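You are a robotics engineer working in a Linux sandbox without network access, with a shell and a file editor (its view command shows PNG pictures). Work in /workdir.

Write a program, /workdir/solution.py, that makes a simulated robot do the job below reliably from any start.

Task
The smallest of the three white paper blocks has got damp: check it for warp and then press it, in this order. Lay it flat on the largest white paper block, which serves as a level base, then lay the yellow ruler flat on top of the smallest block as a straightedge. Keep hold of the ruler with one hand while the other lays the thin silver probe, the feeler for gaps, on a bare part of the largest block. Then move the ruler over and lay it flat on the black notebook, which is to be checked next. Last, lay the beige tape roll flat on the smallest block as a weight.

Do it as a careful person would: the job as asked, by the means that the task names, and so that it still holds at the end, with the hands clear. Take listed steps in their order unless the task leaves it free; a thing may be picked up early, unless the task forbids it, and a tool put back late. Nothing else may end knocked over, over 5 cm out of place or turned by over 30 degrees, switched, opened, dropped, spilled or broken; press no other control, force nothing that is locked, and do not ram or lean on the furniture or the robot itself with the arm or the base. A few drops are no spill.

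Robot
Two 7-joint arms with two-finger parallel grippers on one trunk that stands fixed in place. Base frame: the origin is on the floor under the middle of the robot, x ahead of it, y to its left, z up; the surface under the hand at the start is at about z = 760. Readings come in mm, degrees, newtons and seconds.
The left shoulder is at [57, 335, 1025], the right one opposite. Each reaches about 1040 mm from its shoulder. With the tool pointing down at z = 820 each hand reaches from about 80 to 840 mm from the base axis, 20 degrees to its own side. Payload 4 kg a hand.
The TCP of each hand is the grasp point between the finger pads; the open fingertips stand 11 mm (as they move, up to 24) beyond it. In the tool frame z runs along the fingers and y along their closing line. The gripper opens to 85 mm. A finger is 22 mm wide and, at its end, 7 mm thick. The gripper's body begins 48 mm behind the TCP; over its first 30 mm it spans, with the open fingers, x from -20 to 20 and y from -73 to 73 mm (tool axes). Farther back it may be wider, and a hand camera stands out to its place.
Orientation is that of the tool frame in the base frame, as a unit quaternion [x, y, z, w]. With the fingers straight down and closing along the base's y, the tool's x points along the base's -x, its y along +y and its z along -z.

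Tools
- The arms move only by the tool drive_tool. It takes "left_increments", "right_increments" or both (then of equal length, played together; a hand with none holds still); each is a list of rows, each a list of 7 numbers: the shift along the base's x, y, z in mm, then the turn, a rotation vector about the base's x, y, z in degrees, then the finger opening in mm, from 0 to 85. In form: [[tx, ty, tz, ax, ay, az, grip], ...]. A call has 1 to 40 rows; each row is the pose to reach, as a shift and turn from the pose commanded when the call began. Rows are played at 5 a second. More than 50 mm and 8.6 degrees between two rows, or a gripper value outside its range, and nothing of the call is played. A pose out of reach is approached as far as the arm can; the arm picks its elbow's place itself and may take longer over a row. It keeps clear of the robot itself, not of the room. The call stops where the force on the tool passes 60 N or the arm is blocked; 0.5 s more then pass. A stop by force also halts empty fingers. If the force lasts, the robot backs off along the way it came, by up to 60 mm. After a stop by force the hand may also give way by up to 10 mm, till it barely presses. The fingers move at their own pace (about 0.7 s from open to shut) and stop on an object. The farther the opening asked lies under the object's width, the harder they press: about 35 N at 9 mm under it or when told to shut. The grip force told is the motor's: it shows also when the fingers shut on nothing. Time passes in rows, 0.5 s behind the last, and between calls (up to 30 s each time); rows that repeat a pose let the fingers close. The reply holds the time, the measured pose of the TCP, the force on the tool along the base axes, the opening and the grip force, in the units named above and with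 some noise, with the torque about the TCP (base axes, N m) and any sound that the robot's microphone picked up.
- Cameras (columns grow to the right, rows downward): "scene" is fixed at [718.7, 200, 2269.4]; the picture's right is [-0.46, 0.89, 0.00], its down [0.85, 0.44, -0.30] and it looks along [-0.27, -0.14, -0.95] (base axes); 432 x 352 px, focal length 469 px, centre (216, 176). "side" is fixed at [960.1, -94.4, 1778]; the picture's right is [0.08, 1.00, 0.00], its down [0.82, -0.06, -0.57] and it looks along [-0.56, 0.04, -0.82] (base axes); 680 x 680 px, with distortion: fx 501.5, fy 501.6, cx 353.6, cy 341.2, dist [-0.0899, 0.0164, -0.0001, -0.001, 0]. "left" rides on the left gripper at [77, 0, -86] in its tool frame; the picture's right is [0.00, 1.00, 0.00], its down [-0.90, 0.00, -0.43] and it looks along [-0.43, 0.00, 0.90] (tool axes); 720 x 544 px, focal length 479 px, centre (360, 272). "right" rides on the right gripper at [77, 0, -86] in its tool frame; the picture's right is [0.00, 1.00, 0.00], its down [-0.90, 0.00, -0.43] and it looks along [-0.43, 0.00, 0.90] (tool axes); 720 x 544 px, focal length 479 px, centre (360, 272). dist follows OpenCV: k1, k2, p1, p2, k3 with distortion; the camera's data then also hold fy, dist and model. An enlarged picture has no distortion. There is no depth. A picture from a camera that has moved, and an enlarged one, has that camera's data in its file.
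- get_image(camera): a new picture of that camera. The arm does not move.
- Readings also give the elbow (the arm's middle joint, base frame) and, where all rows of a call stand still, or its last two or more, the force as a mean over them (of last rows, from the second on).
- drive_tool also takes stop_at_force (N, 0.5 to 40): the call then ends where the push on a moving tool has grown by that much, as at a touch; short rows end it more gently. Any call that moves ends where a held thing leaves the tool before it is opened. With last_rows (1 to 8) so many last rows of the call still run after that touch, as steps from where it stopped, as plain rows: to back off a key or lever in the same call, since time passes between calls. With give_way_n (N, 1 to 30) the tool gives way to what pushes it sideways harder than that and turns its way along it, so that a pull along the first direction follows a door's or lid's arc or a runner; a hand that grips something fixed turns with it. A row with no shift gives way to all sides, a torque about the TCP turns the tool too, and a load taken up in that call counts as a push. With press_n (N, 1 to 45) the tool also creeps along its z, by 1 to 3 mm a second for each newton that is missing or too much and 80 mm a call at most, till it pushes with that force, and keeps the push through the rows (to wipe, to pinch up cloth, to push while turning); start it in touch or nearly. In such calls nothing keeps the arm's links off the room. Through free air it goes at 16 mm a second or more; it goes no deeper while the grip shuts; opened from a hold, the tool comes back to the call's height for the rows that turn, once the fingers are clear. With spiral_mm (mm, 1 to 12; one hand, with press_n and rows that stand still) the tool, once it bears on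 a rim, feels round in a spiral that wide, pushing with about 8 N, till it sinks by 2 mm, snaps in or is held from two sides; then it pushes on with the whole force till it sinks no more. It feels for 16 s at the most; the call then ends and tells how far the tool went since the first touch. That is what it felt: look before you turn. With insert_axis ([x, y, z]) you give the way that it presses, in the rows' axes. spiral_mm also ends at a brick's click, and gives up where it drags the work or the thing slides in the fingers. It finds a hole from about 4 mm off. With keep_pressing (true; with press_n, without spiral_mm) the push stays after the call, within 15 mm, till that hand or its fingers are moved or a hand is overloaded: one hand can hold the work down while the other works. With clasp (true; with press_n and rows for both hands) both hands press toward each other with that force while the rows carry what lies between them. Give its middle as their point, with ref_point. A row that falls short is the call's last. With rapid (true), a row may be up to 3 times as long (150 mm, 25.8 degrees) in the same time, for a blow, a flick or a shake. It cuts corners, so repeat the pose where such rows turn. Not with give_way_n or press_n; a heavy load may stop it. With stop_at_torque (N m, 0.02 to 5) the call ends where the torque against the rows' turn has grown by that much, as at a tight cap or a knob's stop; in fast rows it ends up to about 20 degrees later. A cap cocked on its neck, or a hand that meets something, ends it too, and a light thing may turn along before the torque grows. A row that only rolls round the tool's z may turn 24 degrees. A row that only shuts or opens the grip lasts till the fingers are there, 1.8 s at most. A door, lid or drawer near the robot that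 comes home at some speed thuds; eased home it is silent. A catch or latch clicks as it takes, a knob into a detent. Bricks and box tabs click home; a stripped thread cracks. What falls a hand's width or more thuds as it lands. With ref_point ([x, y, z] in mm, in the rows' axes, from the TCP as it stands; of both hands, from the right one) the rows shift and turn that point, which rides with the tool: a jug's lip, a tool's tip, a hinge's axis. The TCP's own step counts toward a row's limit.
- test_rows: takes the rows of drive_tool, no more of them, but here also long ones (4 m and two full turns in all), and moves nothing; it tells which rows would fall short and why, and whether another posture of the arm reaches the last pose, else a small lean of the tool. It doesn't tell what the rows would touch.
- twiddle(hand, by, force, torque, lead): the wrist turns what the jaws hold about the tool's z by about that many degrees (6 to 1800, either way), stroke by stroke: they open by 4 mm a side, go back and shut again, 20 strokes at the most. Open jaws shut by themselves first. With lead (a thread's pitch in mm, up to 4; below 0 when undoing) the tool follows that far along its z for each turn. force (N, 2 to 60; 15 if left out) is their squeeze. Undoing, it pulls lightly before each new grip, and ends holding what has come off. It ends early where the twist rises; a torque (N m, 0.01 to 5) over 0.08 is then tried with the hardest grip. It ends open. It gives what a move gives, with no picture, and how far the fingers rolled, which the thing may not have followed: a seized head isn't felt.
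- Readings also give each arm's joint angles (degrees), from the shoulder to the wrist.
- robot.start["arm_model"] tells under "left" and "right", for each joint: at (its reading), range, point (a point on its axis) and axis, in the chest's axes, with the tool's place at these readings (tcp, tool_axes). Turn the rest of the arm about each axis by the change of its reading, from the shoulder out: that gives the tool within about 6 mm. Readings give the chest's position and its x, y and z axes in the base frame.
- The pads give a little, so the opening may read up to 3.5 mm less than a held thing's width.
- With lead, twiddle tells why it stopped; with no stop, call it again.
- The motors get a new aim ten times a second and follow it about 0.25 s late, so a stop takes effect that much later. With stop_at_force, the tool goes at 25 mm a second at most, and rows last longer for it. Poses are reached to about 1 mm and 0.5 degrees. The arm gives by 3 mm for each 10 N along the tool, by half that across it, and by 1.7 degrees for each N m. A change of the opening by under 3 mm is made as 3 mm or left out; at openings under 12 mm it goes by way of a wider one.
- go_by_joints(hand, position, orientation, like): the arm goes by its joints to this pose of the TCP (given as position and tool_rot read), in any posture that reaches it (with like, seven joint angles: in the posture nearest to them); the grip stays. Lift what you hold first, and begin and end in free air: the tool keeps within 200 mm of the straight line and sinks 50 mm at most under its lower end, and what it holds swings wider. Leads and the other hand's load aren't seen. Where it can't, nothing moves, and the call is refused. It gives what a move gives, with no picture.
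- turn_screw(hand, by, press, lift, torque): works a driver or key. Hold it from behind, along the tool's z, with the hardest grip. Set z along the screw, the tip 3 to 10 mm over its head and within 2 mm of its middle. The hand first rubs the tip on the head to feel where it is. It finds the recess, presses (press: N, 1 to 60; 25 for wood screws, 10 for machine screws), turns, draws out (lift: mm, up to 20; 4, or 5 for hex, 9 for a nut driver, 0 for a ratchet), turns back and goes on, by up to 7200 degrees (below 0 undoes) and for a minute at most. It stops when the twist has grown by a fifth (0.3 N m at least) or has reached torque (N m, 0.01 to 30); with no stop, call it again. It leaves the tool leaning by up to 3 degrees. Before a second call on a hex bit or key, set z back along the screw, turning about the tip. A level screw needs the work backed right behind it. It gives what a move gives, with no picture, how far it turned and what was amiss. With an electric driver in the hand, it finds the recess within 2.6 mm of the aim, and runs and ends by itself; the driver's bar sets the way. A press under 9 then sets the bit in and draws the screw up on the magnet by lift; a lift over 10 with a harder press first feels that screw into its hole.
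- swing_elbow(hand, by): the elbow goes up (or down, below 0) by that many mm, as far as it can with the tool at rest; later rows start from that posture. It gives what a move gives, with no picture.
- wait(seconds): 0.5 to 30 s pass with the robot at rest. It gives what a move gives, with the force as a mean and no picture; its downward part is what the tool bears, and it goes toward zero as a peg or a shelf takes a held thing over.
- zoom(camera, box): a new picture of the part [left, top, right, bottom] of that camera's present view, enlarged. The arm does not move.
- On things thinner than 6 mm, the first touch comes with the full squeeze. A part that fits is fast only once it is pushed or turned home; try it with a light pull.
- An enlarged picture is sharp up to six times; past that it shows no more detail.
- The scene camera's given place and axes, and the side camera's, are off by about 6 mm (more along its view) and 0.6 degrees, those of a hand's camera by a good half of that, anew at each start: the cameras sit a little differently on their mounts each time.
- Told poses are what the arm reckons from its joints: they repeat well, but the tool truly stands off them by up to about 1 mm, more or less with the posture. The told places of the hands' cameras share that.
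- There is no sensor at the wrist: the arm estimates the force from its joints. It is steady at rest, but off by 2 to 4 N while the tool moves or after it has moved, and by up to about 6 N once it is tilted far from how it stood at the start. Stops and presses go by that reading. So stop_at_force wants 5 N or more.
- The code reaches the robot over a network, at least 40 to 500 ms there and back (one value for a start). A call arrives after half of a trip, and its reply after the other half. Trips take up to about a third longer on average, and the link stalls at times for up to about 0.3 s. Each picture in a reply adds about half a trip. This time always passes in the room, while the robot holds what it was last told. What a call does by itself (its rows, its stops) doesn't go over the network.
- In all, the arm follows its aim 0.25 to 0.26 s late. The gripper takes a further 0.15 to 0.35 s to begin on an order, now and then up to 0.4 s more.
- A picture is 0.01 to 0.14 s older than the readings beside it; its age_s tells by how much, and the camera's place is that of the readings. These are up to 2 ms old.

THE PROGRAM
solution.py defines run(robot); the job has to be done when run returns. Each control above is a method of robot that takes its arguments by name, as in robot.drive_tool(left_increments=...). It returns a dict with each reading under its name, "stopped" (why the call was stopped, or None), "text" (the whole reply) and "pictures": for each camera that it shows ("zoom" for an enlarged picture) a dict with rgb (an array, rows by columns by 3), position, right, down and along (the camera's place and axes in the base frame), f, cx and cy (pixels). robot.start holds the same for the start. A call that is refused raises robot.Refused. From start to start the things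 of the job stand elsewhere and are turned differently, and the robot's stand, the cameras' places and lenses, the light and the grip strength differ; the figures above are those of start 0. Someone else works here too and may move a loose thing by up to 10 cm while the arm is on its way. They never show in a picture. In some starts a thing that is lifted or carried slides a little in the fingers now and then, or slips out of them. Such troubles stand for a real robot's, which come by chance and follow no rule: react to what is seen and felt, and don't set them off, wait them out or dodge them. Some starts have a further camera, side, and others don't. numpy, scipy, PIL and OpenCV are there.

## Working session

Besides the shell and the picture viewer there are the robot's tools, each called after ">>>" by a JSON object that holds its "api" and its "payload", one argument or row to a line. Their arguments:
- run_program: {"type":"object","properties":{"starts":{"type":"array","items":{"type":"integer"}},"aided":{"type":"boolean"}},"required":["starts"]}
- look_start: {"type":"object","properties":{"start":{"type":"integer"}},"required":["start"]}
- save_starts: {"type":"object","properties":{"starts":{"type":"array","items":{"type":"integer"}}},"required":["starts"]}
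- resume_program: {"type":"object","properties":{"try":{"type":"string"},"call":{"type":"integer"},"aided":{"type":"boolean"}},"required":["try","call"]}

Start 0 reads:
time: 0.0
left_position: [517.3, 251.7, 1005.4]
left_tool_rot: [0.0, 1.0, 0.0, 0.001]
left_contact_force: [0.0, 0.0, 0.0]
left_ft_torque: [0.0, 0.0, 0.0]
left_finger_gap: 85.1
left_grip_force: 0.2
left_joint angles: [-28.7, 40.3, -70.9, 83.5, 38.0, 82.8, 137.5]
left_elbow: [290.0, 466.9, 1349.9]
right_position: [435.0, -149.7, 1062.7]
right_tool_rot: [0.0, 1.0, 0.0, 0.0]
right_contact_force: [0.0, 0.0, 0.0]
right_ft_torque: [0.0, 0.0, 0.0]
right_finger_gap: 85.1
right_grip_force: 0.1
right_joint angles: [-2.3, 18.8, -38.9, 85.2, 11.9, 80.2, 142.9]
right_elbow: [192.0, -342.0, 1423.9]
chest position: [0.1, 0.0, 1024.7]
chest axes: [[1.0, 0.0, 0.0], [0.0, 1.0, 0.0], [0.0, 0.0, 1.0]]
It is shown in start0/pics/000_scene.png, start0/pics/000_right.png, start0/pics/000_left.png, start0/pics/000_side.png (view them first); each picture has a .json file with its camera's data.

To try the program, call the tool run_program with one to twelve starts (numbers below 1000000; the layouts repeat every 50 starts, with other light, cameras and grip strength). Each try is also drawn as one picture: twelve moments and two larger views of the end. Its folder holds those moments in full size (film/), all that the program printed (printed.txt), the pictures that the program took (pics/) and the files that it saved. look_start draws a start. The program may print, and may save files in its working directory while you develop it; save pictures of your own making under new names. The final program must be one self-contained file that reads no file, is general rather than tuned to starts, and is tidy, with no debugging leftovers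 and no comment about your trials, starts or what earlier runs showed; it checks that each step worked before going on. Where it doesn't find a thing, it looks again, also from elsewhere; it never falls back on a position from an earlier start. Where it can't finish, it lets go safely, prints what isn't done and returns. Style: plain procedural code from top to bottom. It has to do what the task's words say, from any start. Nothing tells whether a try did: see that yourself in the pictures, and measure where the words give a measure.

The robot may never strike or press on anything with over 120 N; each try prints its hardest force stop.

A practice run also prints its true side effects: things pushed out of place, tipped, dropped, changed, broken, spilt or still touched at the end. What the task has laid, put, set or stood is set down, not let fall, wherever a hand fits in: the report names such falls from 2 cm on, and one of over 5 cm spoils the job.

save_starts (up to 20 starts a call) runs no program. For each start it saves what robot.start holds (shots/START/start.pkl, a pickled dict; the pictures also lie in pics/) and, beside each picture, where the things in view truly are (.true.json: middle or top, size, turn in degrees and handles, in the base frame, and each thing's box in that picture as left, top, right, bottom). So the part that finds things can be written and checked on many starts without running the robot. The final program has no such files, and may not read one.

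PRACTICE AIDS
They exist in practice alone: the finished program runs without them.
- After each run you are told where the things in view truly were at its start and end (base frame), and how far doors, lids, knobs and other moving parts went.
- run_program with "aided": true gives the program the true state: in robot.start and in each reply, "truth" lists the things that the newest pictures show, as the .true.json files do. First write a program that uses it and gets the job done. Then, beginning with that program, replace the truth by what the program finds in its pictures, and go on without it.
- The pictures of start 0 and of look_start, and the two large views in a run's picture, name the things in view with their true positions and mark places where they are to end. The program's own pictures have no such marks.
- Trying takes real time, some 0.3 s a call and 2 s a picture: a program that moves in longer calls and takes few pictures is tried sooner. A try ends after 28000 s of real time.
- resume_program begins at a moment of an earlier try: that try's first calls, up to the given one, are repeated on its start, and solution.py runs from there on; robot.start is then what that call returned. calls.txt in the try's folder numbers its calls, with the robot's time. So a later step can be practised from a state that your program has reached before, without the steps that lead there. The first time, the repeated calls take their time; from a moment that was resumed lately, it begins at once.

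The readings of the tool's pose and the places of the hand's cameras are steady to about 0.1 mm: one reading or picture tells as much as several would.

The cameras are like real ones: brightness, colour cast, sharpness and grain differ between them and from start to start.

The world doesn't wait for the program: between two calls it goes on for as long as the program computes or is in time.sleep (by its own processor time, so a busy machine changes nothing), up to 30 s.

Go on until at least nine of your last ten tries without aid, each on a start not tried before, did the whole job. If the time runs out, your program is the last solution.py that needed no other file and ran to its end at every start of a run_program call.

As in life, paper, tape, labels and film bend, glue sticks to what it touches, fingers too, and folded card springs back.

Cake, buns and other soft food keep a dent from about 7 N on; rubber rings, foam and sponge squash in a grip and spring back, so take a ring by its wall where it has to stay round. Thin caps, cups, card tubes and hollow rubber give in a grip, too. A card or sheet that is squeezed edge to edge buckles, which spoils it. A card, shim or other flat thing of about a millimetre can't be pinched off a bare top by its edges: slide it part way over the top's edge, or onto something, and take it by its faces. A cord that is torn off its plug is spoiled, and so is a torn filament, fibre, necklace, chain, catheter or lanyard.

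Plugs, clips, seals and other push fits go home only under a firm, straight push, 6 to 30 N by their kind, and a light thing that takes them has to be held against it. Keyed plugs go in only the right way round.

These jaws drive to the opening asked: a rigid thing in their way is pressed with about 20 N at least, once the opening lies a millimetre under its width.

```bash
cd /workdir; ls -laR . | head -60; cat start0/pics/*.json; nproc; free -g; python3 -c "import cv2, scipy, numpy; print(cv2.__version__, scipy.__version__, numpy.__version__)"; pip list 2>/dev/null
```

```text
.:
total 16
drwxr-xr-x  4 agent agent 4096 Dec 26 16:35 .
drwxr-xr-x 22 root  root  4096 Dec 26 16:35 ..
drwxr-xr-x  2 agent agent 4096 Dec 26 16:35 pics
drwxr-xr-x  3 agent agent 4096 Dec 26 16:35 start0

./pics:
total 8
drwxr-xr-x 2 agent agent 4096 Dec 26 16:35 .
drwxr-xr-x 4 agent agent 4096 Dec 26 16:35 ..

./start0:
total 12
drwxr-xr-x 3 agent agent 4096 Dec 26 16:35 .
drwxr-xr-x 4 agent agent 4096 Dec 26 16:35 ..
drwxr-xr-x 2 agent agent 4096 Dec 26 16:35 pics

./start0/pics:
total 1864
drwxr-xr-x 2 agent agent   4096 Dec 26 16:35 .
drwxr-xr-x 3 agent agent   4096 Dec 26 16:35 ..
-rw-r--r-- 1 agent agent    193 Jan  1  1970 000_left.json
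-rw-r--r-- 1 agent agent 471530 Jan  1  1970 000_left.png
-rw-r--r-- 1 agent agent    194 Jan  1  1970 000_right.json
-rw-r--r-- 1 agent agent 474732 Jan  1  1970 000_right.png
-rw-r--r-- 1 agent agent    193 Jan  1  1970 000_scene.json
-rw-r--r-- 1 agent agent 274003 Jan  1  1970 000_scene.png
-rw-r--r-- 1 agent agent    273 Jan  1  1970 000_side.json
-rw-r--r-- 1 agent agent 658284 Jan  1  1970 000_side.png
{"position": [440.1, 252.5, 1091.4], "right": [0.0009, 1.0, -0.0002], "down": [0.9014, -0.0007, 0.433], "along": [0.433, -0.0006, -0.9014], "f": 479.0, "cx": 360.0, "cy": 272.0, "age_s": 0.047}{"position": [358.2, -150.3, 1148.9], "right": [0.0016, 1.0, 0.0009], "down": [0.9022, -0.0018, 0.4315], "along": [0.4315, 0.0001, -0.9022], "f": 479.0, "cx": 360.0, "cy": 272.0, "age_s": 0.045}{"position": [718.7, 200.0, 2269.4], "right": [-0.4605, 0.8877, 0.0], "down": [0.8457, 0.4387, -0.304], "along": [-0.2698, -0.14, -0.9527], "f": 469.3, "cx": 216.0, "cy": 176.0, "age_s": 0.058}{"position": [960.1, -94.4, 1778.0], "right": [0.0761, 0.9971, 0.0], "down": [0.8225, -0.0628, -0.5653], "along": [-0.5637, 0.043, -0.8249], "f": 501.5, "cx": 353.6, "cy": 341.2, "fy": 501.6, "dist": [-0.0899, 0.0164, -0.0001, -0.001, 0], "model": "radial", "age_s": 0.101}2
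               total        used        free      shared  buff/cache   available
Mem:               3           0           3           0           0           3
Swap:              0           0           0
4.12.0 1.16.1 2.3.5
```

View /workdir/start0/pics/000_scene.png

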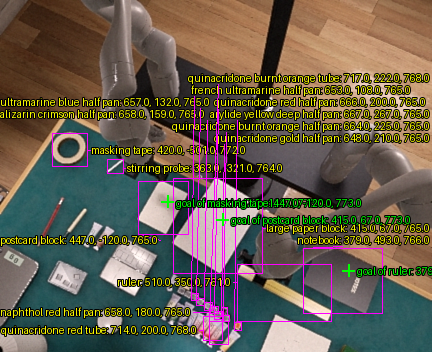

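View /workdir/start0/pics/000_side.png

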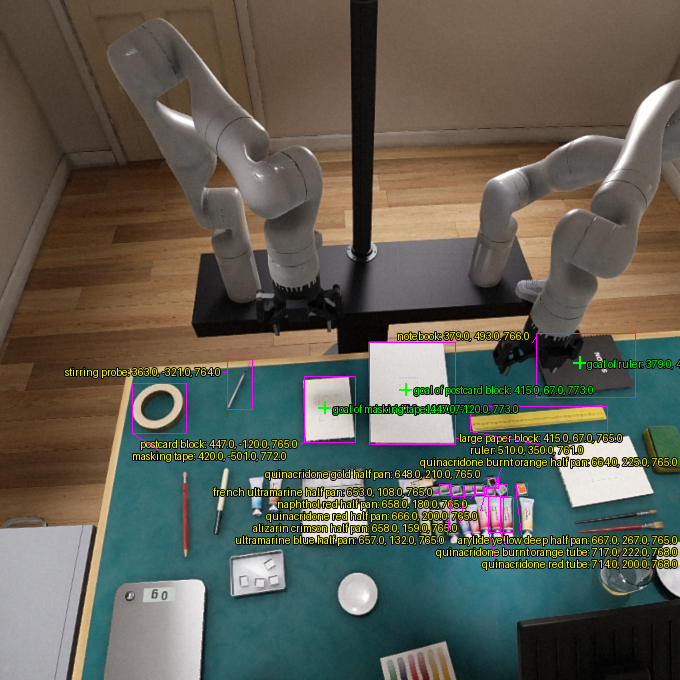

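View /workdir/start0/pics/000_left.png

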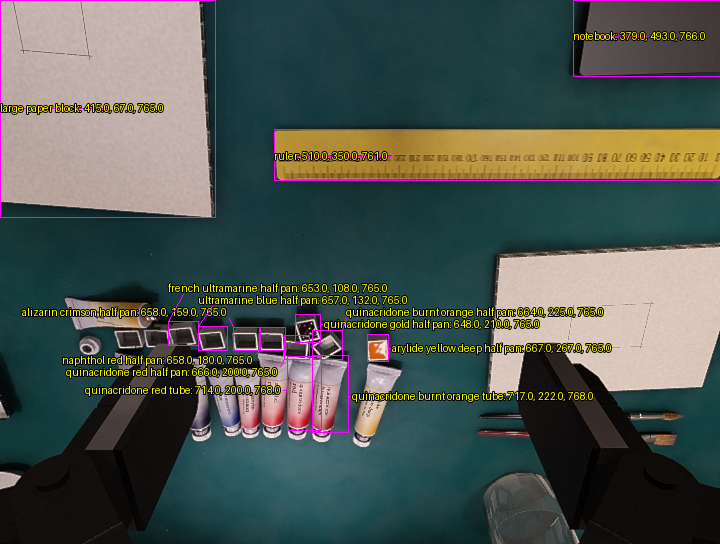

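View /workdir/start0/pics/000_right.png

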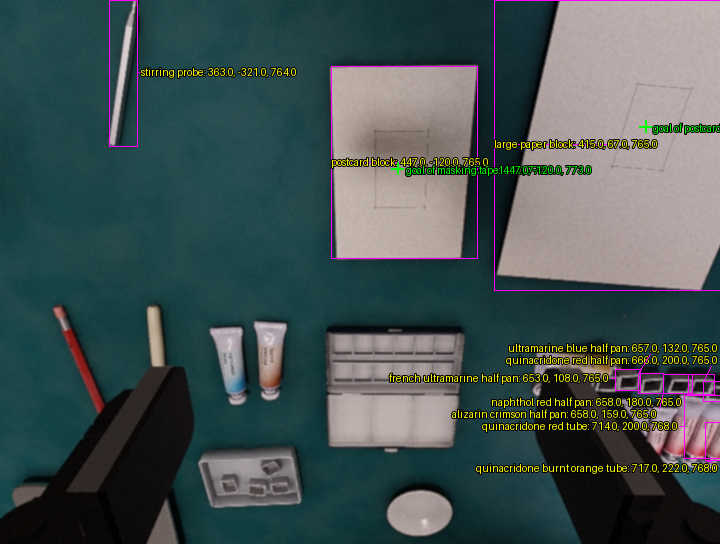

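>>> {"api": "save_starts", "payload": {
  "starts": [0,1,2,3,4,5,6,7,8,9,10,11,12,13,14,15,16,17,18,19]
}}

```text
shots/0: start.pkl, pics/000_scene.true.json, pics/000_right.true.json, pics/000_left.true.json, pics/000_side.true.json
shots/1: start.pkl, pics/000_scene.true.json, pics/000_right.true.json, pics/000_left.true.json, pics/000_side.true.json
shots/2: start.pkl, pics/000_scene.true.json, pics/000_right.true.json, pics/000_left.true.json, pics/000_side.true.json
shots/3: start.pkl, pics/000_scene.true.json, pics/000_right.true.json, pics/000_left.true.json, pics/000_side.true.json
shots/4: start.pkl, pics/000_scene.true.json, pics/000_right.true.json, pics/000_left.true.json, pics/000_side.true.json
shots/5: start.pkl, pics/000_scene.true.json, pics/000_right.true.json, pics/000_left.true.json, pics/000_side.true.json
shots/6: start.pkl, pics/000_scene.true.json, pics/000_right.true.json, pics/000_left.true.json, pics/000_side.true.json
shots/7: start.pkl, pics/000_scene.true.json, pics/000_right.true.json, pics/000_left.true.json, pics/000_side.true.json
shots/8: start.pkl, pics/000_scene.true.json, pics/000_right.true.json, pics/000_left.true.json, pics/000_side.true.json
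shots/9: start.pkl, pics/000_scene.true.json, pics/000_right.true.json, pics/000_left.true.json, pics/000_side.true.json
shots/10: start.pkl, pics/000_scene.true.json, pics/000_right.true.json, pics/000_left.true.json, pics/000_side.true.json
shots/11: start.pkl, pics/000_scene.true.json, pics/000_right.true.json, pics/000_left.true.json, pics/000_side.true.json
shots/12: start.pkl, pics/000_scene.true.json, pics/000_right.true.json, pics/000_left.true.json, pics/000_side.true.json
shots/13: start.pkl, pics/000_scene.true.json, pics/000_right.true.json, pics/000_left.true.json, pics/000_side.true.json
shots/14: start.pkl, pics/000_scene.true.json, pics/000_right.true.json, pics/000_left.true.json, pics/000_side.true.json
shots/15: start.pkl, pics/000_scene.true.json, pics/000_right.true.json, pics/000_left.true.json, pics/000_side.true.json
shots/16: start.pkl, pics/000_scene.true.json, pics/000_right.true.json, pics/000_left.true.json, pics/000_side.true.json
shots/17: start.pkl, pics/000_scene.true.json, pics/000_right.true.json, pics/000_left.true.json, pics/000_side.true.json
shots/18: start.pkl, pics/000_scene.true.json, pics/000_right.true.json, pics/000_left.true.json, pics/000_side.true.json
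shots/19: start.pkl, pics/000_scene.true.json, pics/000_right.true.json, pics/000_left.true.json, pics/000_side.true.json
```

```bash
cd /workdir; ls shots/0 shots/0/pics; cat shots/0/pics/000_side.true.json | head -c 6000; echo; python3 -c "
import pickle
s=pickle.load(open('shots/0/start.pkl','rb'))
for k,v in s.items():
    if k=='pictures':
        for c,p in v.items():
            print(c,{a:(b.shape if a=='rgb' else b) for a,b in p.items()})
    else: print(k,v)
"
```

```text
shots/0:
pics
start.pkl

shots/0/pics:
000_left.json
000_left.png
000_left.true.json
000_right.json
000_right.png
000_right.true.json
000_scene.json
000_scene.png
000_scene.true.json
000_side.json
000_side.png
000_side.true.json
{"time_s": 0.0, "things": [{"name": "postcard block", "centre": [447.0, -120.0, 765.0], "size": [150.0, 105.0, 10.0], "yaw": 1.0, "tilt": 0, "foot_top_z": [760.0, 770.0], "box": [304, 376, 355, 442]}, {"name": "large paper block", "centre": [415.0, 67.0, 765.0], "size": [260.0, 180.0, 10.0], "yaw": 175.0, "tilt": 0, "foot_top_z": [760.0, 770.0], "box": [369, 342, 455, 444]}, {"name": "ruler", "centre": [510.0, 350.0, 761.0], "size": [312.0, 34.0, 3.0], "yaw": -90.0, "tilt": 0, "foot_top_z": [760.0, 763.0], "box": [470, 406, 607, 431]}, {"name": "stirring probe", "centre": [363.0, -321.0, 764.0], "size": [140.0, 6.0, 7.0], "yaw": 160.0, "tilt": 0, "foot_top_z": [760.0, 767.0], "box": [227, 359, 252, 409]}, {"name": "notebook", "centre": [379.0, 493.0, 766.0], "size": [155.0, 210.0, 13.0], "yaw": 1.0, "tilt": 0, "foot_top_z": [760.0, 773.0], "box": [536, 333, 635, 397]}, {"name": "masking tape", "centre": [420.0, -501.0, 772.0], "size": [112.0, 112.0, 25.0], "yaw": 104.0, "tilt": 0, "foot_top_z": [760.0, 785.0], "box": [132, 383, 186, 433]}, {"name": "quinacridone gold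 half pan", "centre": [648.0, 210.0, 765.0], "size": [19.0, 16.0, 10.0], "yaw": 12.0, "tilt": 0, "foot_top_z": [760.0, 770.0], "box": [487, 477, 498, 488]}, {"name": "quinacridone burnt orange half pan", "centre": [664.0, 225.0, 765.0], "size": [19.0, 16.0, 10.0], "yaw": -55.0, "tilt": 0, "foot_top_z": [760.0, 770.0], "box": [495, 484, 507, 496]}, {"name": "arylide yellow deep half pan", "centre": [667.0, 267.0, 765.0], "size": [19.0, 16.0, 10.0], "yaw": 4.0, "tilt": 0, "foot_top_z": [760.0, 770.0], "box": [516, 483, 527, 495]}, {"name": "naphthol red half pan", "centre": [658.0, 180.0, 765.0], "size": [19.0, 16.0, 10.0], "yaw": -92.0, "tilt": 0, "foot_top_z": [760.0, 770.0], "box": [474, 485, 486, 494]}, {"name": "quinacridone red half pan", "centre": [666.0, 200.0, 765.0], "size": [19.0, 16.0, 10.0], "yaw": -98.0, "tilt": 0, "foot_top_z": [760.0, 770.0], "box": [484, 487, 495, 496]}, {"name": "alizarin crimson half pan", "centre": [658.0, 159.0, 765.0], "size": [19.0, 16.0, 10.0], "yaw": -91.0, "tilt": 0, "foot_top_z": [760.0, 770.0], "box": [464, 485, 475, 495]}, {"name": "ultramarine blue half pan", "centre": [657.0, 132.0, 765.0], "size": [19.0, 16.0, 10.0], "yaw": -84.0, "tilt": 0, "foot_top_z": [760.0, 770.0], "box": [451, 485, 463, 496]}, {"name": "french ultramarine half pan", "centre": [653.0, 108.0, 765.0], "size": [19.0, 16.0, 10.0], "yaw": -84.0, "tilt": 0, "foot_top_z": [760.0, 770.0], "box": [439, 484, 450, 495]}, {"name": "quinacridone burnt orange tube", "centre": [717.0, 222.0, 768.0], "size": [29.0, 19.0, 79.0], "yaw": -97.0, "tilt": 86, "foot_top_z": [756.0, 780.0], "box": [500, 497, 513, 532]}, {"name": "quinacridone red tube", "centre": [714.0, 200.0, 768.0], "size": [29.0, 19.0, 78.0], "yaw": -97.0, "tilt": 86, "foot_top_z": [755.0, 780.0], "box":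 [488, 496, 503, 532]}]}
stopped None
text time: 0.0
left_position: [517.3, 251.7, 1005.4]
left_tool_rot: [0.0, 1.0, 0.0, 0.001]
left_contact_force: [0.0, 0.0, 0.0]
left_ft_torque: [0.0, 0.0, 0.0]
left_finger_gap: 85.1
left_grip_force: 0.2
left_joint angles: [-28.7, 40.3, -70.9, 83.5, 38.0, 82.8, 137.5]
left_elbow: [290.0, 466.9, 1349.9]
right_position: [435.0, -149.7, 1062.7]
right_tool_rot: [0.0, 1.0, 0.0, 0.0]
right_contact_force: [0.0, 0.0, 0.0]
right_ft_torque: [0.0, 0.0, 0.0]
right_finger_gap: 85.1
right_grip_force: 0.1
right_joint angles: [-2.3, 18.8, -38.9, 85.2, 11.9, 80.2, 142.9]
right_elbow: [192.0, -342.0, 1423.9]
chest position: [0.1, 0.0, 1024.7]
chest axes: [[1.0, 0.0, 0.0], [0.0, 1.0, 0.0], [0.0, 0.0, 1.0]]
time 0.0
left_position [517.3, 251.7, 1005.4]
left_tool_rot [0.0, 1.0, 0.0, 0.001]
left_contact_force [0.0, 0.0, 0.0]
left_ft_torque [0.0, 0.0, 0.0]
left_finger_gap 85.1
left_grip_force 0.2
left_joint angles [-28.7, 40.3, -70.9, 83.5, 38.0, 82.8, 137.5]
left_elbow [290.0, 466.9, 1349.9]
right_position [435.0, -149.7, 1062.7]
right_tool_rot [0.0, 1.0, 0.0, 0.0]
right_contact_force [0.0, 0.0, 0.0]
right_ft_torque [0.0, 0.0, 0.0]
right_finger_gap 85.1
right_grip_force 0.1
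right_joint angles [-2.3, 18.8, -38.9, 85.2, 11.9, 80.2, 142.9]
right_elbow [192.0, -342.0, 1423.9]
chest position [0.1, 0.0, 1024.7]
chest axes [[1.0, 0.0, 0.0], [0.0, 1.0, 0.0], [0.0, 0.0, 1.0]]
scene {'position': array([ 718.7,  200. , 2269.4]), 'right': array([-0.4605,  0.8877,  0.    ]), 'down': array([ 0.8457,  0.4387, -0.304 ]), 'along': array([-0.2698, -0.14  , -0.9527]), 'f': 469.3, 'cx': 216.0, 'cy': 176.0, 'age_s': 0.058, 'rgb': (352, 432, 3)}
right {'position': array([ 358.2, -150.3, 1148.9]), 'right': array([1.6e-03, 1.0e+00, 9.0e-04]), 'down': array([ 0.9022, -0.0018,  0.4315]), 'along': array([ 4.315e-01,  1.000e-04, -9.022e-01]), 'f': 479.0, 'cx': 360.0, 'cy': 272.0, 'age_s': 0.045, 'rgb': (544, 720, 3)}
left {'position': array([ 440.1,  252.5, 1091.4]), 'right': array([ 9.e-04,  1.e+00, -2.e-04]), 'down': array([ 9.014e-01, -7.000e-04,  4.330e-01]), 'along': array([ 4.330e-01, -6.000e-04, -9.014e-01]), 'f': 479.0, 'cx': 360.0, 'cy': 272.0, 'age_s': 0.047, 'rgb': (544, 720, 3)}
side {'position': array([ 960.1,  -94.4, 1778. ]), 'right': array([0.0761, 0.9971, 0.    ]), 'down': array([ 0.8225, -0.0628, -0.5653]), 'along': array([-0.5637,  0.043 , -0.8249]), 'f': 501.5, 'cx': 353.6, 'cy': 341.2, 'fy': 501.6, 'dist': array([-0.0899,  0.0164, -0.0001, -0.001 ,  0.    ]), 'model': 'radial', 'age_s': 0.101, 'rgb': (680, 680, 3)}
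arm_model {'left': {'at': [-28.69, 40.25, -70.93, 83.51, 38.03, 82.79, 137.54], 'range': [[-175.0, 175.0], [-126.0, 126.0], [-175.0, 175.0], [2.0, 145.0], [-175.0, 175.0], [-117.0, 117.0], [-175.0, 175.0]], 'point': [[60.0, 330.0, -128.4], [57.4, 334.7, 0.0], [173.6, 405.6, 160.6], [289.8, 466.8, 325.0], [439.4, 323.2, 303.2], [516.9, 252.1, 290.1], [517.1, 251.8, 122.6]], 'axis': [[0.0, 0.0, -1.0], [-0.4801, 0.8772, 0.0], [0.5668, 0.3102, 0.7632], [0.4759, 0.6329, -0.6107], [0.7323, -0.6697, -0.1235], [0.675, 0.7378, 0.0009], [0.0021, -0.0007, -1.0]], 'slides': [False, False, False, False, False, False, False], 'tcp': [517.4, 251.8, -19.4], 'tool_axes': [[-1.0, -0.0002, -0.0021], [-0.0002, 1.0, -0.0007], [0.0021, -0.0007, -1.0]]}, 'right': {'at': [-2.3, 18.82, -38.89, 85.16, 11.85, 80.17, 142.87], 'range': [[-175.0, 175.0], [-126.0, 126.0], [-175.0, 175.0], [2.0, 145.0], [-175.0, 175.0], [-117.0, 117.0], [-175.0, 175.0]], 'point': [[60.0, -330.0, -128.4], [59.8, -335.4, 0.0], [127.3, -344.5, 199.1], [191.6, -342.1, 399.6], [351.8, -213.0, 365.3], [434.9, -149.9, 347.3], [434.8, -149.7, 179.8]], 'axis': [[0.0, 0.0, 1.0], [0.0401, 0.9992, 0.0], [-0.3223, 0.0129, -0.9465], [-0.5626, 0.8016, 0.2025], [-0.7858, -0.5945, 0.1704], [-0.6034, 0.7975, 0.0001], [-0.0003, -0.0004, 1.0]], 'slides': [False, False, False, False, False, False, False], 'tcp': [434.9, -149.7, 37.8], 'tool_axes': [[-1.0, 0.0004, -0.0003], [0.0004, 1.0, 0.0004], [0.0003, 0.0004, -1.0]]}}
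```

>>> {"api": "save_starts", "payload": {
  "starts": [20,21,22,23,24,25,26,27,28,29]
}}

```text
shots/20: start.pkl, pics/000_scene.true.json, pics/000_right.true.json, pics/000_left.true.json, pics/000_side.true.json
shots/21: start.pkl, pics/000_scene.true.json, pics/000_right.true.json, pics/000_left.true.json, pics/000_side.true.json
shots/22: start.pkl, pics/000_scene.true.json, pics/000_right.true.json, pics/000_left.true.json, pics/000_side.true.json
shots/23: start.pkl, pics/000_scene.true.json, pics/000_right.true.json, pics/000_left.true.json, pics/000_side.true.json
shots/24: start.pkl, pics/000_scene.true.json, pics/000_right.true.json, pics/000_left.true.json, pics/000_side.true.json
shots/25: start.pkl, pics/000_scene.true.json, pics/000_right.true.json, pics/000_left.true.json, pics/000_side.true.json
shots/26: start.pkl, pics/000_scene.true.json, pics/000_right.true.json, pics/000_left.true.json, pics/000_side.true.json
shots/27: start.pkl, pics/000_scene.true.json, pics/000_right.true.json, pics/000_left.true.json, pics/000_side.true.json
shots/28: start.pkl, pics/000_scene.true.json, pics/000_right.true.json, pics/000_left.true.json, pics/000_side.true.json
shots/29: start.pkl, pics/000_scene.true.json, pics/000_right.true.json, pics/000_left.true.json, pics/000_side.true.json
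```

```bash
cd /workdir; cat > common.py <<'E'
import pickle, json, glob, os, numpy as np, cv2
def load(i): return pickle.load(open(f'shots/{i}/start.pkl','rb'))
def truth(i):
    d={}
    for f in glob.glob(f'shots/{i}/pics/*.true.json'):
        for t in json.load(open(f))['things']: d[t['name']]=t
    return d
E
python3 -c "
from common import *
import collections
c=collections.Counter()
for i in range(20):
    t=truth(i); s=load(i)
    print(i,list(s['pictures']), s['left_position'],s['right_position'],s['chest position'], s['left_tool_rot'], s['right_tool_rot'])
    for n in t:
        c[n]+=1
        if 'pan' in n or 'tube' in n: continue
        print('    ',n,t[n]['centre'],t[n]['size'],t[n]['yaw'],t[n]['tilt'],t[n]['foot_top_z'])
print(c)
"
```

```text
0 ['scene', 'right', 'left', 'side'] [517.3, 251.7, 1005.4] [435.0, -149.7, 1062.7] [0.1, 0.0, 1024.7] [0.0, 1.0, 0.0, 0.001] [0.0, 1.0, 0.0, 0.0]
     postcard block [447.0, -120.0, 765.0] [150.0, 105.0, 10.0] 1.0 0 [760.0, 770.0]
     large paper block [415.0, 67.0, 765.0] [260.0, 180.0, 10.0] 175.0 0 [760.0, 770.0]
     ruler [510.0, 350.0, 761.0] [312.0, 34.0, 3.0] -90.0 0 [760.0, 763.0]
     stirring probe [363.0, -321.0, 764.0] [140.0, 6.0, 7.0] 160.0 0 [760.0, 767.0]
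     notebook [379.0, 493.0, 766.0] [155.0, 210.0, 13.0] 1.0 0 [760.0, 773.0]
     masking tape [420.0, -501.0, 772.0] [112.0, 112.0, 25.0] 104.0 0 [760.0, 785.0]
1 ['scene', 'right', 'left', 'side'] [509.9, 187.7, 1012.7] [496.4, -221.5, 999.8] [-0.1, 0.2, 1024.7] [0.0, 1.0, 0.0, 0.001] [0.0, 1.0, 0.0, 0.0]
     postcard block [525.0, -261.0, 765.0] [150.0, 105.0, 10.0] -171.0 0 [760.0, 770.0]
     large paper block [434.0, 43.0, 765.0] [260.0, 180.0, 10.0] -103.0 0 [760.0, 770.0]
     ruler [560.0, 350.0, 761.0] [312.0, 34.0, 3.0] -90.0 0 [760.0, 763.0]
     stirring probe [573.0, -99.0, 764.0] [140.0, 6.0, 7.0] 93.0 0 [760.0, 767.0]
     notebook [439.0, 411.0, 766.0] [155.0, 210.0, 13.0] -171.0 0 [760.0, 773.0]
     masking tape [539.0, -467.0, 772.0] [112.0, 112.0, 25.0] -114.0 0 [760.0, 785.0]
     palette tin [680.0, -120.0, 767.0] [128.0, 71.0, 14.0] -90.0 0 [760.0, 774.0]
     fine marker [684.0, -347.0, 765.0] [11.0, 11.0, 123.0] -96.0 90 [758.0, 773.0]
2 ['scene', 'right', 'left', 'side'] [489.3, 236.3, 1032.3] [450.1, -92.9, 1048.0] [-0.1, -0.1, 1024.9] [0.0, 1.0, 0.0, 0.0] [-0.001, 1.0, 0.001, 0.001]
     postcard block [467.0, -146.0, 765.0] [150.0, 105.0, 10.0] 111.0 0 [760.0, 770.0]
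     large paper block [416.0, 145.0, 765.0] [260.0, 180.0, 10.0] 174.0 0 [760.0, 770.0]
     ruler [537.0, 421.0, 761.0] [312.0, 34.0, 3.0] -89.0 0 [760.0, 763.0]
     stirring probe [566.0, -196.0, 764.0] [140.0, 6.0, 7.0] 90.0 0 [760.0, 767.0]
     notebook [399.0, 452.0, 766.0] [155.0, 210.0, 13.0] -5.0 0 [760.0, 773.0]
     masking tape [385.0, -353.0, 772.0] [112.0, 112.0, 25.0] 76.0 0 [760.0, 785.0]
3 ['scene', 'right', 'left', 'side'] [537.8, 303.7, 961.9] [502.0, -207.0, 1018.5] [0.0, -0.1, 1024.7] [0.0, 1.0, 0.0, 0.001] [0.0, 1.0, 0.0, 0.0]
     postcard block [575.0, -175.0, 765.0] [150.0, 105.0, 10.0] -170.0 0 [760.0, 770.0]
     large paper block [523.0, 128.0, 765.0] [260.0, 180.0, 10.0] 155.0 0 [760.0, 770.0]
     ruler [527.0, 438.0, 761.0] [312.0, 34.0, 3.0] -142.0 0 [760.0, 763.0]
     stirring probe [643.0, -356.0, 764.0] [140.0, 6.0, 7.0] 89.0 0 [760.0, 767.0]
     notebook [481.0, 647.0, 766.0] [155.0, 210.0, 13.0] -87.0 0 [760.0, 773.0]
     masking tape [496.0, -342.0, 772.0] [112.0, 112.0, 25.0] -32.0 0 [760.0, 785.0]
4 ['scene', 'right', 'left', 'side'] [496.0, 222.6, 998.1] [505.7, -199.0, 982.6] [0.0, 0.0, 1024.8] [0.0, 1.0, 0.0, 0.0] [0.0, 1.0, 0.0, 0.0]
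     postcard block [508.0, -185.0, 765.0] [150.0, 105.0, 10.0] -166.0 0 [760.0, 770.0]
     large paper block [530.0, 50.0, 765.0] [260.0, 180.0, 10.0] -90.0 0 [760.0, 770.0]
     ruler [610.0, 350.0, 761.0] [312.0, 34.0, 3.0] -90.0 0 [760.0, 763.0]
     stirring probe [654.0, -239.0, 764.0] [140.0, 6.0, 7.0] -81.0 0 [760.0, 767.0]
     notebook [490.0, 370.0, 766.0] [155.0, 210.0, 13.0] 0.0 0 [760.0, 773.0]
     masking tape [521.0, -464.0, 772.0] [112.0, 112.0, 25.0] -143.0 0 [760.0, 785.0]
     palette tin [730.0, -120.0, 767.0] [128.0, 71.0, 14.0] -90.0 0 [760.0, 774.0]
     fine marker [734.0, -347.0, 765.0] [11.0, 11.0, 123.0] -96.0 90 [758.0, 773.0]
5 ['scene', 'right', 'left', 'side'] [514.7, 175.3, 983.0] [438.0, -140.2, 1070.9] [-0.1, 0.1, 1024.8] [0.0, 1.0, -0.001, 0.001] [0.001, 1.0, 0.0, 0.0]
     postcard block [432.0, -184.0, 765.0] [150.0, 105.0, 10.0] 32.0 0 [760.0, 770.0]
     large paper block [493.0, 96.0, 765.0] [260.0, 180.0, 10.0] 179.0 0 [760.0, 770.0]
     ruler [560.0, 350.0, 761.0] [312.0, 34.0, 3.0] -90.0 0 [760.0, 763.0]
     stirring probe [572.0, -196.0, 764.0] [140.0, 6.0, 7.0] 86.0 0 [760.0, 767.0]
     notebook [426.0, 353.0, 766.0] [155.0, 210.0, 13.0] 179.0 0 [760.0, 773.0]
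     masking tape [524.0, -362.0, 772.0] [112.0, 112.0, 25.0] 101.0 0 [760.0, 785.0]
6 ['scene', 'right', 'left', 'side'] [431.4, 159.0, 1061.8] [544.2, -311.1, 982.7] [0.0, -0.1, 1024.9] [0.0, 1.0, 0.0, 0.0] [0.0, 1.0, 0.0, 0.0]
     postcard block [432.0, -255.0, 765.0] [150.0, 105.0, 10.0] 60.0 0 [760.0, 770.0]
     large paper block [440.0, -5.0, 765.0] [260.0, 180.0, 10.0] 88.0 0 [760.0, 770.0]
     ruler [560.0, 300.0, 761.0] [312.0, 34.0, 3.0] -90.0 0 [760.0, 763.0]
     stirring probe [609.0, -277.0, 764.0] [140.0, 6.0, 7.0] -79.0 0 [760.0, 767.0]
     notebook [457.0, 409.0, 766.0] [155.0, 210.0, 13.0] 3.0 0 [760.0, 773.0]
     masking tape [435.0, -476.0, 772.0] [112.0, 112.0, 25.0] -89.0 0 [760.0, 785.0]
     fine marker [684.0, -397.0, 765.0] [11.0, 11.0, 123.0] -96.0 90 [758.0, 773.0]
     palette tin [680.0, -170.0, 767.0] [128.0, 71.0, 14.0] -90.0 0 [760.0, 774.0]
     marker cap [734.0, -402.0, 765.0] [11.0, 13.0, 47.0] -96.0 90 [757.0, 773.0]
     pencil [710.0, -470.0, 764.0] [172.0, 8.0, 8.0] 6.0 0 [760.0, 768.0]Traceback (most recent call last):
  File "<string>", line 11, in <module>
    print('    ',n,t[n]['centre'],t[n]['size'],t[n]['yaw'],t[n]['tilt'],t[n]['foot_top_z'])
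                                  ~~~~^^^^^^^^
KeyError: 'size'
```

```bash
cd /workdir; python3 -c "
from common import *
import collections
c=collections.Counter()
main=['postcard block','large paper block','ruler','stirring probe','notebook','masking tape']
for i in range(30):
    t=truth(i); s=load(i)
    print(i,list(s['pictures']), s['left_position'],s['right_position'], s['pictures']['scene']['position'], s['pictures']['scene']['rgb'].shape)
    for n in t:
        c[n]+=1
        if 'size' not in t[n]: print('   ??',t[n])
    print('    ',' | '.join(f\"{n.split()[0]} {t[n]['centre'][0]:.0f},{t[n]['centre'][1]:.0f},{t[n]['centre'][2]:.0f} y{t[n]['yaw']:.0f}\" if n in t else n+' NONE' for n in main))
print(c)
print({n:{tuple(truth(i)[n]['size']) for i in range(30) if n in truth(i)} for n in main})
"
```

```text
0 ['scene', 'right', 'left', 'side'] [517.3, 251.7, 1005.4] [435.0, -149.7, 1062.7] [ 718.7  200.  2269.4] (352, 432, 3)
     postcard 447,-120,765 y1 | large 415,67,765 y175 | ruler 510,350,761 y-90 | stirring 363,-321,764 y160 | notebook 379,493,766 y1 | masking 420,-501,772 y104
1 ['scene', 'right', 'left', 'side'] [509.9, 187.7, 1012.7] [496.4, -221.5, 999.8] [ 734.    30.9 1899.9] (352, 432, 3)
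     postcard 525,-261,765 y-171 | large 434,43,765 y-103 | ruler 560,350,761 y-90 | stirring 573,-99,764 y93 | notebook 439,411,766 y-171 | masking 539,-467,772 y-114
2 ['scene', 'right', 'left', 'side'] [489.3, 236.3, 1032.3] [450.1, -92.9, 1048.0] [ 472.1  298.1 2240.4] (352, 432, 3)
     postcard 467,-146,765 y111 | large 416,145,765 y174 | ruler 537,421,761 y-89 | stirring 566,-196,764 y90 | notebook 399,452,766 y-5 | masking 385,-353,772 y76
3 ['scene', 'right', 'left', 'side'] [537.8, 303.7, 961.9] [502.0, -207.0, 1018.5] [ 389.2  370.7 1966. ] (352, 432, 3)
     postcard 575,-175,765 y-170 | large 523,128,765 y155 | ruler 527,438,761 y-142 | stirring 643,-356,764 y89 | notebook 481,647,766 y-87 | masking 496,-342,772 y-32
4 ['scene', 'right', 'left', 'side'] [496.0, 222.6, 998.1] [505.7, -199.0, 982.6] [ 860.1   27.3 2218.1] (352, 432, 3)
     postcard 508,-185,765 y-166 | large 530,50,765 y-90 | ruler 610,350,761 y-90 | stirring 654,-239,764 y-81 | notebook 490,370,766 y0 | masking 521,-464,772 y-143
5 ['scene', 'right', 'left', 'side'] [514.7, 175.3, 983.0] [438.0, -140.2, 1070.9] [ 650.4  118.  1850.7] (352, 432, 3)
     postcard 432,-184,765 y32 | large 493,96,765 y179 | ruler 560,350,761 y-90 | stirring 572,-196,764 y86 | notebook 426,353,766 y179 | masking 524,-362,772 y101
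6 ['scene', 'right', 'left', 'side'] [431.4, 159.0, 1061.8] [544.2, -311.1, 982.7] [  36.1  274.6 2182.8] (352, 432, 3)
   ?? {'name': 'palette tin lid', 'centre': [753.0, -170.0, 766.0], 'moves': 'turns', 'axis': [0.0, 1.0, 0.0], 'pivot': [716.0, -170.0, 774.0], 'now': 182.0, 'shut_open': [0.0, 182.0], 'box': [0, 432, 81, 482]}
     postcard 432,-255,765 y60 | large 440,-5,765 y88 | ruler 560,300,761 y-90 | stirring 609,-277,764 y-79 | notebook 457,409,766 y3 | masking 435,-476,772 y-89
7 ['scene', 'right', 'left', 'side'] [495.2, 223.3, 1044.1] [510.4, -186.7, 1022.1] [ 243.2   55.4 1921.7] (352, 432, 3)
   ?? {'name': 'palette tin lid', 'centre': [703.0, -120.0, 766.0], 'moves': 'turns', 'axis': [0.0, 1.0, 0.0], 'pivot': [666.0, -120.0, 774.0], 'now': 182.0, 'shut_open': [0.0, 182.0], 'box': [0, 351, 66, 419]}
     postcard 405,-248,765 y-104 | large 410,17,765 y171 | ruler 523,389,761 y83 | stirring 510,-200,764 y-90 | notebook 365,363,766 y-7 | masking 369,-428,772 y-83
8 ['scene', 'right', 'left', 'side'] [453.1, 76.7, 1063.8] [552.1, -339.5, 1008.9] [1004.2 -128.8 2169.8] (352, 432, 3)
   ?? {'name': 'palette tin lid', 'centre': [803.0, -170.0, 766.0], 'moves': 'turns', 'axis': [0.0, 1.0, 0.0], 'pivot': [766.0, -170.0, 774.0], 'now': 182.0, 'shut_open': [0.0, 182.0], 'box': [65, 453, 200, 504]}
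     postcard 542,-320,765 y-81 | large 500,-77,765 y80 | ruler 610,300,761 y-90 | stirring 581,-427,764 y-180 | notebook 482,294,766 y-176 | masking 509,-547,772 y176
9 ['scene', 'right', 'left', 'side'] [520.9, 155.3, 1019.2] [537.2, -312.0, 972.2] [ 460.1   70.7 1987.6] (352, 432, 3)
     postcard 426,-179,765 y99 | large 461,29,765 y-3 | ruler 495,280,761 y174 | stirring 510,-358,764 y4 | notebook 419,459,766 y-9 | masking 516,-516,772 y-33
10 ['scene', 'right', 'left', 'side'] [482.4, 249.9, 1070.0] [428.8, -165.0, 1057.0] [ 110.5  119.6 1909.2] (352, 432, 3)
     postcard 425,-283,765 y64 | large 480,100,765 y-90 | ruler 560,400,761 y-90 | stirring 604,31,764 y-105 | notebook 435,436,766 y-2 | masking 411,-469,772 y18
11 ['scene', 'right', 'left', 'side'] [565.2, 272.1, 964.9] [426.5, -171.7, 1061.2] [ 133.   141.8 1883.5] (352, 432, 3)
     postcard 440,-208,765 y175 | large 474,88,765 y-4 | ruler 560,350,761 y-90 | stirring 584,-160,764 y-57 | notebook 458,360,766 y-2 | masking 527,-448,772 y30
12 ['scene', 'right', 'left', 'side'] [503.0, 206.1, 1026.3] [522.0, -150.9, 999.1] [ 802.3 -345.1 2270.7] (352, 432, 3)
   ?? {'name': 'palette tin lid', 'centre': [753.0, -120.0, 766.0], 'moves': 'turns', 'axis': [0.0, 1.0, 0.0], 'pivot': [716.0, -120.0, 774.0], 'now': 182.0, 'shut_open': [0.0, 182.0], 'box': [0, 396, 93, 461]}
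     postcard 450,-165,765 y40 | large 509,68,765 y5 | ruler 561,392,761 y94 | stirring 560,-200,764 y-90 | notebook 438,529,766 y-8 | masking 540,-504,772 y34
13 ['scene', 'right', 'left', 'side'] [497.0, 220.6, 975.5] [421.3, -184.4, 1067.8] [  12.8   61.4 1872.7] (352, 432, 3)
     postcard 374,-228,765 y161 | large 388,2,765 y-95 | ruler 528,344,761 y86 | stirring 535,-238,764 y-95 | notebook 399,424,766 y174 | masking 391,-449,772 y144
14 ['scene', 'right', 'left', 'side'] [493.9, 226.1, 998.5] [539.2, -218.1, 981.6] [ 407.8  252.5 2264.5] (352, 432, 3)
   ?? {'name': 'palette tin lid', 'centre': [753.0, -120.0, 766.0], 'moves': 'turns', 'axis': [0.0, 1.0, 0.0], 'pivot': [716.0, -120.0, 774.0], 'now': 182.0, 'shut_open': [0.0, 182.0], 'box': [0, 425, 61, 490]}
     postcard 435,-246,765 y180 | large 527,34,765 y-93 | ruler 566,393,761 y97 | stirring 606,-191,764 y98 | notebook 429,430,766 y-172 | masking 526,-394,772 y135
15 ['scene', 'right', 'left', 'side'] [551.4, 299.1, 967.0] [498.8, -216.6, 971.2] [ 189.7   47.8 1952.5] (352, 432, 3)
     postcard 402,-142,765 y-25 | large 463,102,765 y84 | ruler 510,400,761 y-90 | stirring 510,-150,764 y-90 | notebook 369,395,766 y173 | masking 497,-462,772 y32
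16 ['scene', 'right', 'left', 'side'] [499.6, 214.3, 983.9] [507.6, -195.0, 963.3] [ 462.8  198.9 1884.1] (352, 432, 3)
     postcard 470,-150,765 y-90 | large 480,100,765 y-90 | ruler 560,400,761 y-90 | stirring 583,-188,764 y124 | notebook 423,410,766 y-170 | masking 409,-331,772 y57
17 ['scene', 'right', 'left', 'side'] [508.6, 191.2, 985.8] [486.1, -243.3, 1046.8] [ 229.6   14.1 1906.1] (352, 432, 3)
     postcard 470,-200,765 y-90 | large 503,47,765 y-81 | ruler 560,350,761 y-90 | stirring 560,-200,764 y-90 | notebook 440,370,766 y0 | masking 475,-456,772 y132
18 ['scene', 'right', 'left', 'side'] [488.3, 238.9, 1042.9] [432.6, -156.5, 1058.6] [ 420.5  116.5 2049.2] (352, 432, 3)
     postcard 355,-304,765 y93 | large 403,50,765 y81 | ruler 528,550,761 y-92 | stirring 487,-276,764 y117 | notebook 397,521,766 y178 | masking 397,-509,772 y128
19 ['scene', 'right', 'left', 'side'] [444.1, 119.0, 1057.2] [548.9, -303.2, 967.7] [ 728.7 -169.3 1933.1] (352, 432, 3)
   ?? {'name': 'palette tin lid', 'centre': [753.0, -170.0, 766.0], 'moves': 'turns', 'axis': [0.0, 1.0, 0.0], 'pivot': [716.0, -170.0, 774.0], 'now': 182.0, 'shut_open': [0.0, 182.0], 'box': [7, 423, 79, 475]}
     postcard 420,-234,765 y-14 | large 471,-28,765 y-178 | ruler 478,155,761 y3 | stirring 575,-278,764 y110 | notebook 472,455,766 y88 | masking 442,-584,772 y-30
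20 ['scene', 'right', 'left', 'side'] [536.9, 87.9, 981.4] [546.4, -376.6, 970.8] [  16.7 -139.8 2244.9] (352, 432, 3)
     postcard 364,-185,765 y-73 | large 430,50,765 y-90 | ruler 510,350,761 y-90 | stirring 344,-384,764 y92 | notebook 384,281,766 y-87 | masking 456,-439,772 y-128
21 ['scene', 'right', 'left', 'side'] [426.0, 172.9, 1062.5] [483.0, -249.0, 1019.1] [ 502.2  220.1 1872.2] (352, 432, 3)
   ?? {'name': 'palette tin lid', 'centre': [753.0, -120.0, 766.0], 'moves': 'turns', 'axis': [0.0, 1.0, 0.0], 'pivot': [716.0, -120.0, 774.0], 'now': 182.0, 'shut_open': [0.0, 182.0], 'box': [12, 439, 63, 481]}
     postcard 437,-184,765 y100 | large 480,50,765 y-90 | ruler 560,350,761 y-90 | stirring 554,-258,764 y-102 | notebook 441,348,766 y166 | masking 412,-378,772 y140
22 ['scene', 'right', 'left', 'side'] [501.5, 209.6, 1020.9] [513.5, -177.7, 1018.6] [ 327.3  360.2 1960.3] (352, 432, 3)
     postcard 482,-247,765 y95 | large 530,50,765 y-90 | ruler 610,350,761 y-90 | stirring 659,-134,764 y77 | notebook 541,613,766 y-88 | masking 484,-458,772 y-138
23 ['scene', 'right', 'left', 'side'] [509.5, 189.4, 1014.1] [509.5, -189.2, 1000.8] [ 829.2  -10.1 1830.2] (352, 432, 3)
     postcard 504,-194,765 y66 | large 530,50,765 y-90 | ruler 610,350,761 y-90 | stirring 626,-178,764 y-67 | notebook 483,327,766 y2 | masking 495,-415,772 y-68
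24 ['scene', 'right', 'left', 'side'] [443.1, 123.0, 1059.3] [508.0, -193.1, 991.5] [ 660.4  -29.4 2253.6] (352, 432, 3)
   ?? {'name': 'palette tin lid', 'centre': [753.0, -120.0, 766.0], 'moves': 'turns', 'axis': [0.0, 1.0, 0.0], 'pivot': [716.0, -120.0, 774.0], 'now': 182.0, 'shut_open': [0.0, 182.0], 'box': [62, 419, 199, 470]}
     postcard 472,-131,765 y-51 | large 461,84,765 y172 | ruler 560,350,761 y-90 | stirring 539,-449,764 y-117 | notebook 453,399,766 y-176 | masking 411,-399,772 y-58
25 ['scene', 'right', 'left', 'side'] [504.1, 201.9, 985.0] [529.3, -336.4, 1004.6] [ 613.6  258.6 1873.7] (352, 432, 3)
     postcard 475,-264,765 y74 | large 511,73,765 y-166 | ruler 623,364,761 y-86 | stirring 571,-315,764 y83 | notebook 467,371,766 y2 | masking 471,-436,772 y-94
26 ['scene', 'right', 'left', 'side'] [495.2, 223.1, 1058.0] [512.7, -181.4, 986.8] [ 924.9  115.6 2170.3] (352, 432, 3)
   ?? {'name': 'palette tin lid', 'centre': [803.0, -120.0, 766.0], 'moves': 'turns', 'axis': [0.0, 1.0, 0.0], 'pivot': [766.0, -120.0, 774.0], 'now': 182.0, 'shut_open': [0.0, 182.0], 'box': [0, 420, 93, 478]}
     postcard 520,-200,765 y-90 | large 496,39,765 y98 | ruler 610,350,761 y-90 | stirring 635,-234,764 y115 | notebook 503,371,766 y-6 | masking 520,-423,772 y-49
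27 ['scene', 'right', 'left', 'side'] [501.4, 209.3, 1038.9] [472.9, -268.9, 1028.3] [ 310.1  220.7 1894.3] (352, 432, 3)
     postcard 488,-186,765 y5 | large 474,29,765 y155 | ruler 460,229,761 y1 | stirring 576,-349,764 y-86 | notebook 459,447,766 y-52 | masking 467,-382,772 y-143
28 ['scene', 'right', 'left', 'side'] [502.7, 206.0, 1024.1] [458.1, -292.4, 1063.3] [ 710.2 -417.7 2222.9] (352, 432, 3)
     postcard 516,-329,765 y-83 | large 519,31,765 y-83 | ruler 610,350,761 y-90 | stirring 647,-211,764 y-93 | notebook 489,333,766 y173 | masking 491,-516,772 y-164
29 ['scene', 'right', 'left', 'side'] [519.2, 160.0, 1007.8] [428.4, -167.5, 1059.0] [ 758.8  207.5 1893.4] (352, 432, 3)
     postcard 420,-250,765 y-90 | large 430,0,765 y-90 | ruler 510,300,761 y-90 | stirring 510,-250,764 y-90 | notebook 381,523,766 y-12 | masking 479,-434,772 y-150
Counter({'postcard block': 30, 'large paper block': 30, 'ruler': 30, 'stirring probe': 30, 'notebook': 30, 'masking tape': 30, 'quinacridone gold half pan': 25, 'naphthol red half pan': 22, 'alizarin crimson half pan': 21, 'cerulean blue tube': 20, 'quinacridone burnt orange half pan': 18, 'ultramarine blue half pan': 18, 'burnt sienna tube': 18, 'fine marker': 17, 'quinacridone red half pan': 15, 'palette tin': 15, 'burnt sienna tube cap': 15, 'quinacridone gold tube': 15, 'cerulean blue tube cap': 13, 'french ultramarine half pan': 12, 'arylide yellow deep half pan': 11, 'sap green half pan': 9, 'palette tin lid': 9, 'marker cap': 8, 'pencil': 8, 'blank half pan': 3, 'quinacridone burnt orange tube': 2, 'quinacridone red tube': 2, 'leaf green half pan': 2, 'arylide yellow deep tube': 1, 'quinacridone gold tube cap': 1})
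{'postcard block': {(150.0, 105.0, 10.0)}, 'large paper block': {(260.0, 180.0, 10.0)}, 'ruler': {(312.0, 34.0, 3.0)}, 'stirring probe': {(140.0, 6.0, 7.0)}, 'notebook': {(155.0, 210.0, 13.0)}, 'masking tape': {(112.0, 112.0, 25.0)}}
```

```bash
cd /workdir; mkdir -p v; python3 -c "
from common import *
for k in range(3):
    ims=[]
    for i in range(k*10,k*10+10):
        im=load(i)['pictures']['scene']['rgb'][:,:,::-1].copy()
        cv2.putText(im,str(i),(5,20),0,0.7,(0,255,255),2)
        o=np.zeros((400,480,3),np.uint8); h,w=im.shape[:2]; o[:min(h,400),:min(w,480)]=im[:400,:480]; ims.append(o)
    ims+= [ims[0]*0]*2
    cv2.imwrite(f'v/scene{k}.png',np.vstack([np.hstack(ims[r*4:r*4+4]) for r in range(3)]))
"
```

```text
(no output)
```

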